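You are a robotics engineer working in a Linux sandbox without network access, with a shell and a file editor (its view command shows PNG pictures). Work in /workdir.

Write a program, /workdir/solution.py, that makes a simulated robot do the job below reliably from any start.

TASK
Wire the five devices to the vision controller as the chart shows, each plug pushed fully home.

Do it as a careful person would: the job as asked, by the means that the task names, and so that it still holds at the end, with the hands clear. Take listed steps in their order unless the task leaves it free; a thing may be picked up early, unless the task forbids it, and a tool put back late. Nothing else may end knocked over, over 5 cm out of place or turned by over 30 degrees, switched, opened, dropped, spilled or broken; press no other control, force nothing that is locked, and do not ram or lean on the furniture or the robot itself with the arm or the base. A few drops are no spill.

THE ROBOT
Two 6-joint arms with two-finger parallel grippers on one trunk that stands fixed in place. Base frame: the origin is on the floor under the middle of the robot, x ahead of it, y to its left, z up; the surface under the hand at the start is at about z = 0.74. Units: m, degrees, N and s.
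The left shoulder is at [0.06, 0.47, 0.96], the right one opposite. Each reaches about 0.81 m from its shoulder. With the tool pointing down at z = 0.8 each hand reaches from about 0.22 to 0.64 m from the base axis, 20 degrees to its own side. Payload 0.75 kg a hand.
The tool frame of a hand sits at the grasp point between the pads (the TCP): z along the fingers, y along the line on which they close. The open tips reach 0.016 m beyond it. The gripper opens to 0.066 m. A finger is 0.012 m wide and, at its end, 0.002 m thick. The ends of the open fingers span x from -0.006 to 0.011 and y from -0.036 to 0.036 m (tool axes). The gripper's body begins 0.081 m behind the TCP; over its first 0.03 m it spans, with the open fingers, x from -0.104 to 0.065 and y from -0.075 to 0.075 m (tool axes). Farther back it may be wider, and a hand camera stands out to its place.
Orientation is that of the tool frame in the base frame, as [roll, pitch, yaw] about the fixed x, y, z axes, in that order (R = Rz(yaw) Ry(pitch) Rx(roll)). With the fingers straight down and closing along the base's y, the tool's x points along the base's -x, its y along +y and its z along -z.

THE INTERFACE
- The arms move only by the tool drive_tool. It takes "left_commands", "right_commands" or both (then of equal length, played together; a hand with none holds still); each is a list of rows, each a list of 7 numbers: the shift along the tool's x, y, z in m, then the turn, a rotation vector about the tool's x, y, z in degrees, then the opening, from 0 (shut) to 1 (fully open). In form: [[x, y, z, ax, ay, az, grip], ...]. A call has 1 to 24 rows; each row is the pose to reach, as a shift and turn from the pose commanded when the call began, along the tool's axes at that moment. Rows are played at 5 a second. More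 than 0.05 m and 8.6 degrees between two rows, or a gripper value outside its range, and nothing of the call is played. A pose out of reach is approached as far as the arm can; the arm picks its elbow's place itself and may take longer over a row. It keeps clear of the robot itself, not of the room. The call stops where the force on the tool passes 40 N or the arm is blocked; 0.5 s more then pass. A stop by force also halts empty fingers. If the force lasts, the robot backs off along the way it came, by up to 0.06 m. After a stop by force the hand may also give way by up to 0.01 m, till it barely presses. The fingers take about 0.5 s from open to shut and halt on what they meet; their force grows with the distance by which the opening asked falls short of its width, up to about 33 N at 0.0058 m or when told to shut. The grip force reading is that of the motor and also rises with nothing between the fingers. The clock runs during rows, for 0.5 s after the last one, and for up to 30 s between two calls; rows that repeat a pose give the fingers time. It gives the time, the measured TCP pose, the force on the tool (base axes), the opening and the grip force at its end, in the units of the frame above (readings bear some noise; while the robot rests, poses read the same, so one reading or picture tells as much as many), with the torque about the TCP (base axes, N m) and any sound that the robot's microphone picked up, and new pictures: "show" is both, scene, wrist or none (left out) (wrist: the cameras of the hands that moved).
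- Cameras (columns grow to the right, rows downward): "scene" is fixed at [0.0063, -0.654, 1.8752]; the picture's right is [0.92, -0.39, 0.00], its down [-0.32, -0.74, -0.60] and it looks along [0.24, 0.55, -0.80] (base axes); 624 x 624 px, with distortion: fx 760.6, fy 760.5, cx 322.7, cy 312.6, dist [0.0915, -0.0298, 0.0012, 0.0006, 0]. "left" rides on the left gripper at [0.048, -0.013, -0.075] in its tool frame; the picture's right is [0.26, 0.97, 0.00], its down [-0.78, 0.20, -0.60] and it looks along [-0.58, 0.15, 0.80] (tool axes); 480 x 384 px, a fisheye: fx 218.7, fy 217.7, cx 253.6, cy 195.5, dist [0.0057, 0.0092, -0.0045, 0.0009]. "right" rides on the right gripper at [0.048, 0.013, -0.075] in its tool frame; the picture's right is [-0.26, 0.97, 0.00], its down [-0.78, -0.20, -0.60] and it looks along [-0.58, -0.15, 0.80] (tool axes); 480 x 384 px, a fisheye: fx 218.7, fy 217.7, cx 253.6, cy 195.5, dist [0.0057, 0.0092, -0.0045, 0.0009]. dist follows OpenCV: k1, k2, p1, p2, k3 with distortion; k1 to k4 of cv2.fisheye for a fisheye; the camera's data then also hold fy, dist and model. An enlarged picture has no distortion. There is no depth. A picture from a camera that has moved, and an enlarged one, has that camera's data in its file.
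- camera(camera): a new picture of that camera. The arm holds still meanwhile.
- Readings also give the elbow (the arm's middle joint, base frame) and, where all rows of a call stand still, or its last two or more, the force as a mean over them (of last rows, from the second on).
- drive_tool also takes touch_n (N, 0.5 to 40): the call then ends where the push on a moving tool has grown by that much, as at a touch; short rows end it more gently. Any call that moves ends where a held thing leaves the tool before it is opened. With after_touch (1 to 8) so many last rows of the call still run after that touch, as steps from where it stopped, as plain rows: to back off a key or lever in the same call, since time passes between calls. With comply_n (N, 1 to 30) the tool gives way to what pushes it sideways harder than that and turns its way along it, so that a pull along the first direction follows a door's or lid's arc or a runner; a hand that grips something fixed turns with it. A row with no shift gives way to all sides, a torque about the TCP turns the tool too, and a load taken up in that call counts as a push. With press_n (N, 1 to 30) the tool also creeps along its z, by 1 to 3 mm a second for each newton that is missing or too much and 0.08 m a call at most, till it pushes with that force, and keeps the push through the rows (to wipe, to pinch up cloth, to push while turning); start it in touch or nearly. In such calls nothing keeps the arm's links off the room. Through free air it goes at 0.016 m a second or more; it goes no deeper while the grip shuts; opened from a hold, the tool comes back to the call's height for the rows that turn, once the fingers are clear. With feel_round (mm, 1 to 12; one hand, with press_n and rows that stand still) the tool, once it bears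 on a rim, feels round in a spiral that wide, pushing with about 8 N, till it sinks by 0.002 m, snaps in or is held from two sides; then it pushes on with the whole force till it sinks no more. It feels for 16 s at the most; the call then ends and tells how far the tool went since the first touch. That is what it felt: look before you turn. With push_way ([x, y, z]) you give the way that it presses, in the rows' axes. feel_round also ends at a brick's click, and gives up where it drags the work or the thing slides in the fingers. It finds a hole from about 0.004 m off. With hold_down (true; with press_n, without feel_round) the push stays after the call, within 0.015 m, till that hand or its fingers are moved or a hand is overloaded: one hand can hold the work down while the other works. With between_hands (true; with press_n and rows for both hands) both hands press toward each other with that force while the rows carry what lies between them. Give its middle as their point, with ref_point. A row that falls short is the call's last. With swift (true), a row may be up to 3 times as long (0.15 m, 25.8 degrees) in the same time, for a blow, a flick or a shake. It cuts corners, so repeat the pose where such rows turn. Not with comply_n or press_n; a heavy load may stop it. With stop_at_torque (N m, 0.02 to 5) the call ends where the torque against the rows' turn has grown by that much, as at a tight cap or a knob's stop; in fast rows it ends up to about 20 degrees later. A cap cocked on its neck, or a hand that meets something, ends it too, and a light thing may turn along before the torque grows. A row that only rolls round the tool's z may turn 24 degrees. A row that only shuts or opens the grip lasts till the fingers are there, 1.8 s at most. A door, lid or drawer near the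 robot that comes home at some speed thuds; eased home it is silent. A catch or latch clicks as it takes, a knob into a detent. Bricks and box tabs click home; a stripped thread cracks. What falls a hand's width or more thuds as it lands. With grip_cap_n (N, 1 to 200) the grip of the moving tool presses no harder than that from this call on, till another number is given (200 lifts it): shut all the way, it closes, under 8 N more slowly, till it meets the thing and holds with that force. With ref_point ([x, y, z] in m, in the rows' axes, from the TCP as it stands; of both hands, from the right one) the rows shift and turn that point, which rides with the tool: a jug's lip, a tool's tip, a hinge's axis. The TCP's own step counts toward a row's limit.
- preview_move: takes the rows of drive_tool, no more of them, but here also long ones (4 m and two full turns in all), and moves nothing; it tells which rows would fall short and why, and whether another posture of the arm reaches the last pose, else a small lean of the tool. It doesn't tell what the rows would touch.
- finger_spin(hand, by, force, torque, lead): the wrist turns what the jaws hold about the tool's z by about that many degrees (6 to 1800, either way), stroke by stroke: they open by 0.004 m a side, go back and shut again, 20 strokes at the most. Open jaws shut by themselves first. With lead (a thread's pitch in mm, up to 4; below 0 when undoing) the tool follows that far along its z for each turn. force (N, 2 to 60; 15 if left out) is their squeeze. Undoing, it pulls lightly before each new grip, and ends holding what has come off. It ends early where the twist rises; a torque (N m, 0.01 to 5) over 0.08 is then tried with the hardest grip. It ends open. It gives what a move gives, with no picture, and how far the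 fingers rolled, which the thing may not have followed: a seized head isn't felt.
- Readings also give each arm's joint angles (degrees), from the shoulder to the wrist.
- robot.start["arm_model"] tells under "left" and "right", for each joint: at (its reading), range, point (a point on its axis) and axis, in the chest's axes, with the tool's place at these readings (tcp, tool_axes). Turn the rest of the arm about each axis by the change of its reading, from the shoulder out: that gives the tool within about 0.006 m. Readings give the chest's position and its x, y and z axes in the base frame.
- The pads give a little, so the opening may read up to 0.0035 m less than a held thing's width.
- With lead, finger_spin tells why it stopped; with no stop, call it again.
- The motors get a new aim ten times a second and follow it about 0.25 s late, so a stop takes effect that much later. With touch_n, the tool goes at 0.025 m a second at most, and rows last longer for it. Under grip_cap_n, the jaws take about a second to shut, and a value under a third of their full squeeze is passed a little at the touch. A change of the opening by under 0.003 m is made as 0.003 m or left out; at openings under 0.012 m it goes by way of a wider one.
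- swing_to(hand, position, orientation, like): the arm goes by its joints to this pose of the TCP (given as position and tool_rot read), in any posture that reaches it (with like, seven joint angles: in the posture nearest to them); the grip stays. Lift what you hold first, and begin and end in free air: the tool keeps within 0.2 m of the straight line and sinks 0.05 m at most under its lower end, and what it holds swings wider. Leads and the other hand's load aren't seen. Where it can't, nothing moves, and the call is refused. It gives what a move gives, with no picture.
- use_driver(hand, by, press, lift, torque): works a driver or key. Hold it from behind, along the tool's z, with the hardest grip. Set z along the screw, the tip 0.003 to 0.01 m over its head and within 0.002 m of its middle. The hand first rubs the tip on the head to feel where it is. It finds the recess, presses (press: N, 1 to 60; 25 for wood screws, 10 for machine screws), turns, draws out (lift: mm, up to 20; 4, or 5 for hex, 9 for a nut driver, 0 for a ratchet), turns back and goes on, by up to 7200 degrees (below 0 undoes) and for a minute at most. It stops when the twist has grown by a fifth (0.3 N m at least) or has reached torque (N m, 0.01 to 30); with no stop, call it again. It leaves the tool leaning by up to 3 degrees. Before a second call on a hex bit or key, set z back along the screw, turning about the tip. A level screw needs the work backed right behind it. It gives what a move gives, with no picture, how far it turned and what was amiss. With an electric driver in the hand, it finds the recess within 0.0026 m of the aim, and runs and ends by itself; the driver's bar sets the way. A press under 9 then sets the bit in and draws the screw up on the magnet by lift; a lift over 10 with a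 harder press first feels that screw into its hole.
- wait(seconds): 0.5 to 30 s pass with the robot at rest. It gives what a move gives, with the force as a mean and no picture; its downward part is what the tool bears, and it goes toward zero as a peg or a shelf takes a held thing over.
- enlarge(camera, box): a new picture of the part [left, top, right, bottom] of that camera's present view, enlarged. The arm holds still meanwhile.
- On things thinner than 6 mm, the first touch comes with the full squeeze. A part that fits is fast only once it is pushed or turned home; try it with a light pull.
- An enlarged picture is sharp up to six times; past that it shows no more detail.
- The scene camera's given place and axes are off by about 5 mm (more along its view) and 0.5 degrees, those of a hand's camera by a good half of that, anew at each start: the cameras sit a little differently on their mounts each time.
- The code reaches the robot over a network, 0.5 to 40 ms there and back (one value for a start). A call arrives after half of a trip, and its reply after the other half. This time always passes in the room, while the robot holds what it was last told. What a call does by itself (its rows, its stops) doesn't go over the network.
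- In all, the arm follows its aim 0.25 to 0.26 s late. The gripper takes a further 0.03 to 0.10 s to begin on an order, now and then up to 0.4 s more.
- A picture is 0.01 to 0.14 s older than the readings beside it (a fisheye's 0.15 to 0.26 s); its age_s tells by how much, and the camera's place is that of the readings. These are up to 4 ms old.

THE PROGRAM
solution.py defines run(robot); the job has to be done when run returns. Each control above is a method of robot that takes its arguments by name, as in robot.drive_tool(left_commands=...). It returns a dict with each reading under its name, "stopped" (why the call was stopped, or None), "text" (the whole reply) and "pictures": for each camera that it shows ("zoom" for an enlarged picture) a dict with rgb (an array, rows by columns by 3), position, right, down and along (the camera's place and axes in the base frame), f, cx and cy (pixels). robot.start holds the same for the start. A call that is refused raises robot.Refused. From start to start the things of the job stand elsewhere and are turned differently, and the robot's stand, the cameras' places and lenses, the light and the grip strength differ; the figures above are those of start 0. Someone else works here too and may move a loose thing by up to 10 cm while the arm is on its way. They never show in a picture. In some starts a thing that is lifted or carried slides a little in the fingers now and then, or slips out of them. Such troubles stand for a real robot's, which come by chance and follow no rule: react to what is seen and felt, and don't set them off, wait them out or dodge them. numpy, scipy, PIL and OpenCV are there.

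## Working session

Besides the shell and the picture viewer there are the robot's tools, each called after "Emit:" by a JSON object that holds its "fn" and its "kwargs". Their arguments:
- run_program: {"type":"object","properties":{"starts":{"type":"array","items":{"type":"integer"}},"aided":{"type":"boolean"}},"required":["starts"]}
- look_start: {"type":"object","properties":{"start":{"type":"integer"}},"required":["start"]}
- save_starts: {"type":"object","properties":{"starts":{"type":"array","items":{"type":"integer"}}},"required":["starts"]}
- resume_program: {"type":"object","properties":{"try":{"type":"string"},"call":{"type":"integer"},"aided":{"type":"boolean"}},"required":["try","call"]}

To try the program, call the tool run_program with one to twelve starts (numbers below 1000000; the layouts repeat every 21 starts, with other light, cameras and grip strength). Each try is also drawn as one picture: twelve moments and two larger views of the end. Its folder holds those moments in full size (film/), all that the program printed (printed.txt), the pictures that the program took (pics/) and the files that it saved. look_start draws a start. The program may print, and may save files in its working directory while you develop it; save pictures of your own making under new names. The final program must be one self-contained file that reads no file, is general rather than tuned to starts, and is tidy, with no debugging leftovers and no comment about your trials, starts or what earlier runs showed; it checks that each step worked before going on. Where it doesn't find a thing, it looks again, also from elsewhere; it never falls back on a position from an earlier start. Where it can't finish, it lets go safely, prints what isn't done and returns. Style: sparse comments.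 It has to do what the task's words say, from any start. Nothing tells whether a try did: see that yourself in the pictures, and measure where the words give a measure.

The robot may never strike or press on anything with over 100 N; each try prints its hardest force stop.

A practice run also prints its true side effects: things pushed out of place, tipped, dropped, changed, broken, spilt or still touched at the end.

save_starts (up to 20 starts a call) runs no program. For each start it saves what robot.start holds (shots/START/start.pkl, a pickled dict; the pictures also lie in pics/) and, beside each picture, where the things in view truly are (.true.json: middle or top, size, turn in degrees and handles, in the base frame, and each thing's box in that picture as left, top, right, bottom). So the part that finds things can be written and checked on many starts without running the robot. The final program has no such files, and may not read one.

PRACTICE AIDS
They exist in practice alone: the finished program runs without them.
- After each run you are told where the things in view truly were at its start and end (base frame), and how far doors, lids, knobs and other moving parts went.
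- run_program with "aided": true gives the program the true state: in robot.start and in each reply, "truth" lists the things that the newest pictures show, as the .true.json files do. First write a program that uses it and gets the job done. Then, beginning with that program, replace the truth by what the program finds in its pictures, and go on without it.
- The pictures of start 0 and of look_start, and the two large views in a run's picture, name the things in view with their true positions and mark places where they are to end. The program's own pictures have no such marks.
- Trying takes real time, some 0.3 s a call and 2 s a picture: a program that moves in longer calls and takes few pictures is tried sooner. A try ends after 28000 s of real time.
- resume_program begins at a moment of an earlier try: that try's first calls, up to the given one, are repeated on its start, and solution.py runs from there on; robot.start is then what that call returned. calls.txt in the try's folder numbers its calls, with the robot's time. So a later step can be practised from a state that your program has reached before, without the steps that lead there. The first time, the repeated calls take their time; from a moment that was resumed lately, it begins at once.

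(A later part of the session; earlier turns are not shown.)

```bash
cd /workdir; cat src/80_job.py
```

```text
# ---------------------------------------------------------------- plugging in

class Plugging(Bench):

    def align(self, arm, kind, held, y, belief):
        """Looks between the fingers: corrects the arm's pose by the lettering and the plug's by its outline."""
        pic = arm.look((place(self.rig, [0, y, 0.016]) + place(arm.pose @ held, kind.middle)) / 2, 140)
        guess = inv(self.rig) @ arm.camera
        if belief is None:
            prior = spread(0.003, 0.5 * DEG)
        else:
            step = inv(guess) @ belief[0]
            drift = 0.2 * MM + 0.015 * np.linalg.norm(step[:3, 3])
            prior = np.linalg.inv(adjoint(step) @ np.linalg.inv(belief[1]) @ adjoint(step).T + np.linalg.inv(spread(drift, 0.1 * DEG)))
        camera, info, good = fit_face([pic], guess, prior, (0.006, 0.002, 0.0012))
        before = arm.pose @ held @ shift(kind.tip)  #D
        arm.fix = self.rig @ camera @ inv(arm.mount) @ inv(arm.model(arm.q))
        log('face', len(good), (arm.pose @ held @ shift(kind.tip) - before)[:3, 3] * 1000)  #D
        return self.refit(arm, pic, kind, held), (camera, prior + info)

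    def refit(self, arm, pic, kind, held):
        """The plug's pose in the fingers, or None where they have lost it."""
        if arm.width < kind.height - 0.004:
            return None
        fits = [fit_plug(arm, pic, kind, arm.pose @ held, spread((0.002, 0.0005, 0.0015), np.array([2, 4, 1]) * DEG), (12, 8, 5, 3, 3))]
        if fits[0][1] < 0.7:
            fits += [fit_plug(arm, pic, kind, arm.pose @ held @ shift(x) @ turn(1, a * DEG),
                              spread((0.004, 0.0007, 0.003), np.array([3, 10, 2]) * DEG), (24, 16, 8, 5, 3, 3))
                     for x in (-0.003, 0.003) for a in (-10, 10)]
        P, share = max(fits, key=lambda f: f[1])
        log('held', share, inv(held) @ inv(arm.pose) @ P)  #D
        return inv(arm.pose) @ P if share > 0.4 else held

    def at(self, kind, held, y, roll, depth, up=0.0):
        """The tool's pose with the held plug's tip that deep in the socket at y."""
        return self.socket(y) @ shift(depth - kind.tip, 0, up) @ turn(0, roll) @ inv(held)

    def tip(self, arm, kind, held, y):
        """Where the held plug's tip is in the frame of the socket at y."""
        return place(inv(self.socket(y)) @ arm.pose @ held, [kind.tip, 0, 0])

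    def push(self, arm, T, nose, newtons, way=None):
        """Heads for T, ready to bear that force on the nose along the sockets' axis; the waist gives 6.3 N m at most."""
        q = arm.posture(T)
        if q is None:
            return False
        along, across = self.rig[:3, 0] @ jacobian(arm.hand, q, nose), self.rig[:3, 1] @ jacobian(arm.hand, q, nose)
        sideways = (np.clip(newtons * along[0], -6.3, 6.3) - newtons * along[0]) / across[0]
        return arm.follow([q], step=0.012, torque=newtons * along + sideways * across, way=way, learn=0)

    def press_home(self, arm, kind, held, y, roll, way=None):
        """Pushes a plug that has entered its socket harder and harder until it snaps in."""
        heard, nose = len(self.heard), place(held, [kind.tip / 2, 0, 0])
        for newtons, rock in ((6, 0), (10, 0), (13, 0), (16, 0), (19, 0), (22, 0), (22, 1.5), (22, -1.5), (25, 0), (25, 2), (25, -2), (28, 0)):
            depth = min(self.tip(arm, kind, held, y)[0] + 0.004, kind.tip + MM)
            T = self.socket(y) @ turn(2, rock * DEG) @ inv(self.socket(y)) @ self.at(kind, held, y, roll, depth)
            moved = self.push(arm, T, nose, newtons, way)
            log('push', newtons, lie(inv(self.socket(y)) @ arm.pose @ held @ shift(kind.tip)), arm.force)  #D
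            if not moved or self.heard[heard:] or np.linalg.norm(self.tip(arm, kind, held, y)[1:]) > 0.004 or np.linalg.norm(arm.force) > 37:
                break
        arm.move(arm.pose, step=0.02, learn=0)
        log('relax', self.tip(arm, kind, held, y) * 1000, arm.force)  #D
        return 'snap' in self.heard[heard:] or 'click' in self.heard[heard:]

    def insert(self, arm, kind, held, y, roll):
        """Plugs the held plug into the socket at y; returns whether it is home, and the grip on it if not."""
        def at(depth, up=0.0):
            return self.at(kind, held, y, roll, depth, up)

        def tip():
            return self.tip(arm, kind, held, y)

        def state(tag): log(tag, lie(inv(self.socket(y)) @ arm.pose @ held @ shift(kind.tip)), 'F', arm.force, 'w', arm.width * 1000)  #D
        self.travel(arm, at(-0.035, 0.02), step=0.025)
        held, belief = self.align(arm, kind, held, y, None)
        for attempt in range(4):
            if held is None or not self.reaches(arm, at(kind.tip), kind.width, 0):
                break
            arm.anchor()
            arm.move(at(-0.014, 0.001), step=0.012)
            state('near')  #D
            held, belief = self.align(arm, kind, held, y, belief)
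            if held is None:
                break
            way = arm.run_up(at(-0.013), at(-0.005))
            state('at')  #D
            held, belief = self.align(arm, kind, held, y, belief)
            if held is None:
                break
            for _ in range(4):
                if np.linalg.norm(tip()[1:]) > 0.45 * MM:
                    way = arm.run_up(at(-0.011), at(-0.003))
                    state('at')  #D
            heard = len(self.heard)
            for depth, newtons in ((0.001, 0), (0.003, 2), (0.005, 4)):
                if tip()[0] < 0.0025:
                    self.push(arm, at(depth), place(held, [kind.tip, 0, 0]), newtons, way)
                    state('touch')  #D
            if tip()[0] < 0.002 and np.linalg.norm(tip()[1:]) < 0.003:
                self.call('drive_tool', **{arm.hand + '_commands': [[0] * 7] * 2}, press_n=8, feel_round=3, push_way=held[:3, 0].tolist())
                arm.drift()
                state('felt')  #D
            entered = tip()[0] > 0.002 and np.linalg.norm(tip()[1:]) < 0.003
            if 'snap' in self.heard[heard:] or entered and self.press_home(arm, kind, held, y, roll, way):
                return True, held
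            self.align(arm, kind, held, y, belief)  #D
            state('missed')  #D
            arm.move(frame(None, -self.rig[:3, 0] * (max(0, tip()[0]) + 0.004)) @ arm.pose, at(-0.02, 0.002), step=0.008, learn=0)
        return False, held

    def gap(self, arm, kind, y):
        """How far a picture shows the plug standing out of the socket at y; None where it shows no plug there."""
        pic = arm.look(place(self.rig, [-0.01, y, 0.003]), 170)
        camera, _, good = fit_face([pic], inv(self.rig) @ arm.camera, spread(0.004, 0.7 * DEG), (0.005, 0.002, 0.0012))
        arm.fix = self.rig @ camera @ inv(arm.mount) @ inv(arm.model(arm.q))
        fits = []
        for out in (0, kind.tip / 2):
            if not fits or fits[0][1] < 0.8:
                fits.append(fit_plug(arm, pic, kind, self.socket(y) @ shift(-out), spread((0.004, 0.0004, 0.0004), 1.5 * DEG), (16, 8, 5, 3, 3)))
        P, share = max(fits, key=lambda f: f[1])
        log('gap', len(good), share, lie(inv(self.socket(y)) @ P))  #D
        return -(inv(self.socket(y)) @ P)[0, 3] if share > 0.45 else None

    def grips(self, kind, y):
        """The ways to serve the socket at y, best first: (cost, arm, pitch, roll about the plug)."""
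        grips = []
        for arm in self.arms.values():
            lever = abs(self.socket(y)[1, 3] - shoulder(arm.hand)[1])
            for pitch in np.arange(15, 41, 5) * DEG:
                for roll in np.array([0, -15, -30] if kind.round else [0]) * DEG * SIDE[arm.hand]:
                    poses = [self.socket(y) @ shift(x, 0, z) @ turn(0, roll) @ grasp(kind, pitch) for x, z in ((0.003, 0), (-0.05, 0.02))]
                    if all(self.reaches(arm, T, kind.width + SPARE) for T in poses):
                        cost = sum(strain(arm.posture(T)) for T in poses) + abs(pitch / DEG - 28) / 15 + abs(roll) * 2 + 5 * lever
                        grips.append((cost, arm, pitch, roll))
        return sorted(grips, key=lambda g: g[0])

    def confirm(self, arm, kind, y, pitch, roll):
        """From just above a plug in its socket: sees that it is home, and pushes it home if it isn't."""
        for _ in range(3):
            gap = self.gap(arm, kind, y)
            if gap is None or gap < 1.3 * MM:
                return gap is not None
            P = self.socket(y) @ shift(-gap) @ turn(0, roll)
            T = P @ grasp(kind, pitch)
            arm.move(shift(z=0.02) @ T, T, step=0.01, opening=kind.width + SPARE)
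            held = squared(inv(arm.pose) @ P)
            arm.grip(0, rows=3)
            self.press_home(arm, kind, held, y, roll)
            self.let_go(arm, kind)
        return False

    def revisit(self, y):
        """Looks at a plug that was home and forgets it where it has come out."""
        kind = self.seated.pop(y)
        _, arm, pitch, roll = self.grips(kind, y)[0]
        arm.fix = np.eye(4)
        self.travel(arm, self.socket(y) @ shift(-0.01, 0, 0.04) @ turn(0, roll) @ grasp(kind, pitch), kind.width + SPARE)
        if self.confirm(arm, kind, y, pitch, roll):
            self.seated[y] = kind


# ---------------------------------------------------------------- the job

ORDER = ('white', 'red', 'blue', 'yellow', 'green')


class Job(Plugging):

    def free_sockets(self, kind):
        return [y for y in (DEVICES[kind.device], PORTS[kind.device]) if y not in self.seated]

    def pairing(self, end, ends, y):
        """The cost of taking this end to the socket at y first, by how it would cross, cover or drag the other end."""
        other = next((e.plug for e in ends if e is not end and e.seen), None)
        if other is None:
            return 0.0
        on_the_left = (inv(end.plug) @ other)[1, 3] < 0
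        crossing = on_the_left != (y == max(self.free_sockets(end.kind)))
        return 1.5 * crossing + 1.0 * (other[0, 3] > end.plug[0, 3]) + 10 * max(0, np.linalg.norm((self.socket(y) - other)[:2, 3]) - 0.3)

    def direct(self, ends, handles, grips):
        """The best grasp that serves both to pick a plug up and to plug it in."""
        options = []
        for cost, handle in handles:
            kind = handle.end.kind
            if handle.shape is kind and handle.clear and not handle.lift and handle.back > 0.015 and not handle.covered():
                leans = np.array([0, 10, -10, 20, -20, 30, -30] if kind.round else [0, 8, -8]) * DEG
                for y in grips:
                    extra = cost + self.pairing(handle.end, ends, y)
                    option = self.easiest(handle, [(extra + c + abs(lean) * 6, arm, pitch, lean, roll, y, handle)
                                                   for c, arm, pitch, roll in grips[y][:10] for lean in leans])
                    options += [option] if option else []
        return min(options, key=lambda o: o[0], default=None)

    def indirect(self, ends, handles, grips):
        """The best grasp with which to move an end to a better place, or to roll a plug upright."""
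        best, tried = None, 0
        for cost, handle in handles:
            y = min(grips, key=lambda y: self.pairing(handle.end, ends, y))
            cost += self.pairing(handle.end, ends, y) - 2 * (not handle.end.seen)
            if tried >= 6 or best and cost + 3 > best[0]:
                continue
            rolling = self.on_its_side(handle.end) and handle.along < 0.08
            leans = np.array([ROLL, -ROLL]) if rolling else np.array([0, 10, -10, 20, -20, 30, -30]) * DEG
            pitches = np.array([30, 20, 10, 0, -10, -20]) * DEG
            liked = 25 * DEG if handle.shape is not CORD and not handle.lift else 10 * DEG
            for arm in self.arms.values():
                option = self.easiest(handle, [(cost + 2 * abs(p - liked) + 5 * abs(a) * (not rolling), arm, p, a) for p in pitches for a in leans])
                if option:
                    tried += 1
                    total, _, pitch, lean = option
                    held = inv(handle.tool(pitch, -lean if rolling else lean * (handle.shape is CORD)))
                    price, T = self.resting_place(arm, handle, held, grips[y])
                    log('option', arm.hand, y, total, price, handle.back, handle.along)  #D
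                    if T is not None and (best is None or total + price < best[0]):
                        best = total + price, arm, pitch, lean, handle, shift(z=0.004 * rolling) @ T
        return best

    def plug_in(self, arm, pitch, lean, roll, y, handle, takers):
        kind = handle.end.kind
        taken = self.pick(arm, handle, pitch, lean)
        if taken is None:
            return False
        arm.move(shift(z=0.035) @ arm.pose, step=0.012, hold=0, learn=0)
        home, held = self.insert(arm, kind, taken[1], y, roll)
        if held is not None and not home:
            arm.fix = np.eye(4)
            T = self.resting_place(arm, handle, held, takers)[1]
            self.lay(arm, kind, handle.at @ inv(held) if T is None else T)
            return False
        self.let_go(arm, kind)
        if home and self.confirm(arm, kind, y, pitch, roll):
            self.seated[y] = kind
        return y in self.seated

    def relocate(self, arm, pitch, lean, handle, T):
        taken = self.pick(arm, handle, pitch, lean)
        if taken is None:
            return False
        seen, held = taken
        if seen.shape is not CORD:
            T = T @ inv(handle.tool(pitch, 0)) @ inv(held)
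        if seen.covered():
            end = handle.end
            way = np.sign(seen.at[:3, 0] @ end.cord[int(handle.along / CORD_STEP)][:3, 0]) if handle.shape is CORD else 1
            out = frame(None, seen.at[:3, 0] * way * (-0.04 if end.seen else -0.08) + [0, 0, 0.01]) @ arm.pose
            if self.reaches(arm, out, handle.shape.width):
                arm.move(shift(z=0.008) @ arm.pose, out, step=0.012, hold=0, learn=0)
        arm.move(shift(z=0.035) @ arm.pose, step=0.012, hold=0, learn=0)
        self.lay(arm, handle.shape, T)
        return True

    def step(self, kind):
        """One move toward this lead's plugs being home."""
        ends = self.loose_ends(kind)
        grips = {y: ways for y in self.free_sockets(kind) for ways in [self.grips(kind, y)] if ways}
        handles = sorted((h for end in ends for h in self.handles(end)), key=lambda h: h[0])
        plan = self.direct(ends, handles, grips)
        if plan:
            _, arm, pitch, lean, roll, y, handle = plan
            log('PLUG', kind.colour, arm.hand, y, plan[0], lie(handle.at)[[0, 1, 5]], handle.back, np.array([pitch, lean, roll]) / DEG)  #D
            done = self.plug_in(arm, pitch, lean, roll, y, handle, grips[y])
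        else:
            plan = self.indirect(ends, handles, grips) if grips else None
            if plan is None:
                log('NO PLAN')  #D
                return
            _, arm, pitch, lean, handle, T = plan
            log('MOVE', kind.colour, arm.hand, plan[0], lie(handle.at)[[0, 1, 5]], 'cord %.3f' % handle.along if handle.shape is CORD else (handle.back, handle.lift), np.array([pitch, lean]) / DEG, 'to', lie(T @ inv(handle.tool(pitch, 0))))  #D
            done = self.relocate(*plan[1:])
        if not done:
            self.failed.append((handle.shape, handle.point))

    def stand_down(self):
        """Lays down whatever a hand still holds and raises both hands."""
        for arm in self.arms.values():
            if arm.opening == 0 and arm.width > 0.002:
                x, _, z = place(arm.pose, PAD)
                back = shift(min(0, self.rig[0, 3] - 0.1 - x)) @ arm.pose
                arm.move(back, shift(z=TABLE + 0.01 - z) @ back, step=0.012, learn=0)
                arm.grip(arm.width + SPARE, rows=2)
            self.park(arm)

    def check_all(self):
        self.heard = ''
        for y in sorted(self.seated):
            self.revisit(y)

    def work(self):
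        checked = False
        while True:
            pending = [KINDS[c] for c in ORDER if self.free_sockets(KINDS[c]) and self.steps[c] < 16]
            if 'pop' in self.heard or not pending and not checked:
                self.check_all()
                checked = True
            elif pending:
                kind, checked = min(pending, key=lambda k: self.steps[k.colour] // 8), False
                checkpoint(self, kind.colour)  #D
                self.steps[kind.colour] += 1
                try:
                    self.step(kind)
                except self.robot.Refused as refusal:
                    print('Refused:', refusal)
                    self.stand_down()
            else:
                break

    def undone(self):
        return [f'{kind.colour} lead to the {name} {kind.device} socket' for kind in KINDS.values()
                for name, sockets in (("device's", DEVICES), ("controller's", PORTS)) if sockets[kind.device] not in self.seated]


def run(robot):
    job = Job(robot)
    try:
        if job.set_up():
            job.work()
    finally:
        job.stand_down()
        print('Not done: ' + '; '.join(job.undone()) if job.undone() else 'All ten plugs are home.')
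        log('SEATED', len(job.seated), job.steps)  #D
        checkpoint(job, 'end')  #D
        show_table(job, job.overlook(0.17), [])  #D
```

View /workdir/start0/pics/000_scene.png

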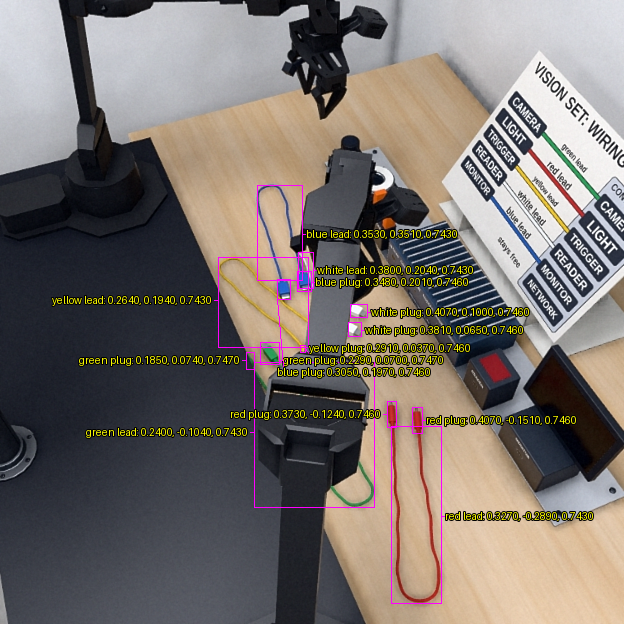

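```bash
cd /workdir; ls runs | tail -30; ls runs/017_start0 | head -20; cat dev/brief.py dev/tv.py dev/v.py dev/replay.py dev/util.py dev/rec.py; ls shots
```

```text
008_start11
008_start13
009_start0
009_start1
009_start2
009_start3
010_start0
011_start0
012_start0
013_start0
014_start0
014_start1
015_start0
015_start1
015_start2
015_start3
015_start4
015_start5
016_start0
016_start1
016_start2
016_start3
017_start0
017_start1
017_start3
017_start4
017_start5
017_start6
017_start7
017_start8
calls.txt
ck0036.pkl
ck0068.pkl
ck0092.pkl
ck0109.pkl
ck0138.pkl
ck0154.pkl
ck0184.pkl
ck0199.pkl
ck0229.pkl
ck0250.pkl
ck0281.pkl
ck0311.pkl
ck0347.pkl
ck0364.pkl
ck0395.pkl
ck0413.pkl
ck0427.pkl
ck0449.pkl
ck0464.pkl
# brief.py run [from [to]] : one line per step
import sys,glob,re
for d in sorted(glob.glob(f'/workdir/runs/{sys.argv[1]}*')):
    a=int(sys.argv[2]) if len(sys.argv)>2 else 0; b=int(sys.argv[3]) if len(sys.argv)>3 else 1e9
    out=d.split('/')[-1]
    for l in open(d+'/log.txt'):
        p=l.split()
        if not p or not p[0].isdigit() or not a<=int(p[0])<=b: continue
        t=p[1]; l=re.sub(r'(-?\d{2,})\.\d+',r'\1',l.strip()).replace('.0 ',' ').replace('.0]',']').replace(' 0 0 ',' ')
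        r=l.split(None,2)[2] if len(p)>2 else ''
        if t in('PLUG','MOVE','NO','END','SEATED'): out+='\n'+l
        elif t in('HEARD','STOP','grip'): out+=' |'+r[:8]
        elif t in('ROLLED','cannot','missed','REFUSED','blocked','lost','felt'): out+=' |'+t
        elif t=='gap' and (float(p[3])<0.7 or abs(float(p[4][1:]))>1.2): out+=' |gap %s %s'%(p[3],p[4][1:])
    print(out)
# montage of table maps: tv.py run ncols call...
import sys,glob,cv2,numpy as np,os
d=sorted(glob.glob(f'/workdir/runs/{sys.argv[1]}*'))[0]; n=int(sys.argv[2]); F=[]
A=sorted(glob.glob(d+'/t0*.jpg')+glob.glob(d+'/t1*.jpg'))
for p in sys.argv[3:]:
    a,b=map(int,p.split('-')) if '-' in p else (int(p),int(p))
    F+=[f for f in A if a<=int(os.path.basename(f)[1:5])<=b]
ims=[]
for f in F[:24]:
    im=cv2.imread(f); cv2.putText(im,os.path.basename(f)[1:-4],(4,400),0,1,(0,0,0),5); cv2.putText(im,os.path.basename(f)[1:-4],(4,400),0,1,(255,255,255),2); ims.append(im)
while len(ims)%n: ims.append(0*ims[0])
im=np.vstack([np.hstack(ims[i:i+n]) for i in range(0,len(ims),n)]); s=min(1,1800/im.shape[1])
cv2.imwrite('/workdir/view/b.png',cv2.resize(im,None,fx=s,fy=s,interpolation=cv2.INTER_AREA))
# montage of debug pictures: v.py run ncols pattern...
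import sys,glob,cv2,numpy as np,os
d=sorted(glob.glob(f'/workdir/runs/{sys.argv[1]}*'))[0]; n=int(sys.argv[2]); F=[]
for p in sys.argv[3:]:
    if '-' in p and p[0].isdigit():
        a,b=map(int,p.split('-')); F+=[f for f in sorted(glob.glob(d+'/d*.jpg')) if a<=int(os.path.basename(f)[1:5])<=b]
    else: F+=sorted(glob.glob(d+'/d%04d_*.jpg'%int(p) if p.isdigit() else d+'/d*_'+p+'*.jpg'))
ims=[]
for f in F[:40]:
    im=cv2.imread(f); im=np.pad(im,((0,max(0,480-im.shape[0])),(0,max(0,480-im.shape[1])),(0,0))); im=cv2.resize(im,(480,480))
    cv2.putText(im,os.path.basename(f)[1:-4],(4,470),0,0.8,(0,0,0),4); cv2.putText(im,os.path.basename(f)[1:-4],(4,470),0,0.8,(255,255,255),1); ims.append(im)
while len(ims)%n: ims.append(0*ims[0])
im=np.vstack([np.hstack(ims[i:i+n]) for i in range(0,len(ims),n)]); s=min(1,1600/im.shape[1])
cv2.imwrite('/workdir/view/a.png',cv2.resize(im,None,fx=s,fy=s,interpolation=cv2.INTER_AREA))
# replay.py run ck : replans one step offline from the recorded pictures
from util import *
import sol
class Stop(Exception): pass
class Mock:
    Refused=Stop
    def __init__(s,run,n): s.run=run; s.n=n; s.c=calls(run)
    def __getattr__(s,name):
        def g(**kw):
            if name=='enlarge':
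                while s.c[s.n+1][1]!='enlarge': s.n+=1
            elif s.c[s.n+1][1]!=name: return dict(stopped=None)
            s.n+=1; r=dict(s.c[s.n][3])
            if name=='enlarge':
                d=rundir(s.run); F=sorted(glob.glob(d+'/pics/*.png'),key=lambda f:int(os.path.basename(f).split('_')[0]))
                ns=[n for n,l in s.c.items() for _ in l[4]]; f=F[len(F)-len(ns):][ns.index(s.n)]
                j=json.load(open(f[:-3]+'json')); j['rgb']=cv2.imread(f)[...,::-1]; r['pictures']={'zoom':j}
            return r
        return g
def setup(run,ck):
    job=restore(None,rundir(run)+'/ck%04d.pkl'%ck); job.robot=Mock(run,ck)
    for a in job.arms.values(): a.fix=np.eye(4)
    return job
if __name__=='__main__':
    job=setup(sys.argv[1],int(sys.argv[2]))
    def stop(*a,**k): raise Stop
    job.pick=stop; t=time.time()
    try: job.step(KINDS[sys.argv[3]])
    except Stop: pass
    print('cpu',time.time()-t)
import sys; sys.path.insert(0,'/workdir/dev')
import pickle,time
from sol import *
np.set_printoptions(precision=2,suppress=True,linewidth=200)
U=np.repeat([1000,1/DEG],3)
def overlay(pic,T,solids,col=(255,0,255),im=None,s=1):
    if im is None: im=cv2.resize(pic.rgb,None,fx=s,fy=s,interpolation=cv2.INTER_CUBIC)
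    for S in solids:
        uv=hull(pic,T,S)[1]; cv2.polylines(im,[np.int32(((uv+0.5)*s-0.5)*16)],True,col,1,cv2.LINE_AA,4)
    return im
def montage(ims,n,path='/workdir/view/a.png',w=None,rot=True):
    h0=max(i.shape[0] for i in ims); w0=max(i.shape[1] for i in ims)
    ims=[np.pad(i[::-1,::-1] if rot else i,((0,h0-i.shape[0]),(0,w0-i.shape[1]),(0,0))) for i in ims]
    while len(ims)%n: ims.append(0*ims[0])
    im=np.vstack([np.hstack(ims[i:i+n]) for i in range(0,len(ims),n)])
    if w: im=cv2.resize(im,None,fx=w/im.shape[1],fy=w/im.shape[1],interpolation=cv2.INTER_AREA)
    cv2.imwrite(path,im[...,::-1])
def rd_pose(r,h): return frame(Rotation.from_euler('xyz',r[h+'_tool_rot'],degrees=True).as_matrix(),r[h+'_position'])
import json,glob
def load(run,n):
    f=glob.glob(f'/workdir/runs/{run}/pics/{n:03d}_*.png')[0]; d=json.load(open(f[:-3]+'json')); d['rgb']=cv2.imread(f)[...,::-1]
    return Picture(d)
def rundir(run): return sorted(glob.glob(f'/workdir/runs/{run}*'))[0]
def calls(run): return {l[0]:l for l in pickle.load(open(rundir(run)+'/log.pkl','rb'))}
def picture(run,call):
    d=rundir(run); F=[f for f in sorted(glob.glob(d+'/pics/*.png'),key=lambda f:int(os.path.basename(f).split('_')[0]))]
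    ns=[n for n,l in calls(run).items() for _ in l[4]]; f=F[len(F)-len(ns):][ns.index(call)]
    j=json.load(open(f[:-3]+'json')); j['rgb']=cv2.imread(f)[...,::-1]; return Picture(j)
import pickle,numpy as np
class Rec:
    def __init__(s,robot):
        s.r=robot; s.start=robot.start; s.Refused=robot.Refused; s.log=[]; s.n=0
    def __getattr__(s,name):
        f=getattr(s.r,name)
        def g(**kw):
            r=f(**kw); s.n+=1
            s.log.append((s.n,name,kw,{k:v for k,v in r.items() if k!='pictures'},list(r.get('pictures') or {})))
            return r
        return g
    def save(s): pickle.dump(s.log,open('log.pkl','wb'))
0
1
10
11
12
13
14
15
16
17
18
19
2
3
4
5
6
7
8
9
```

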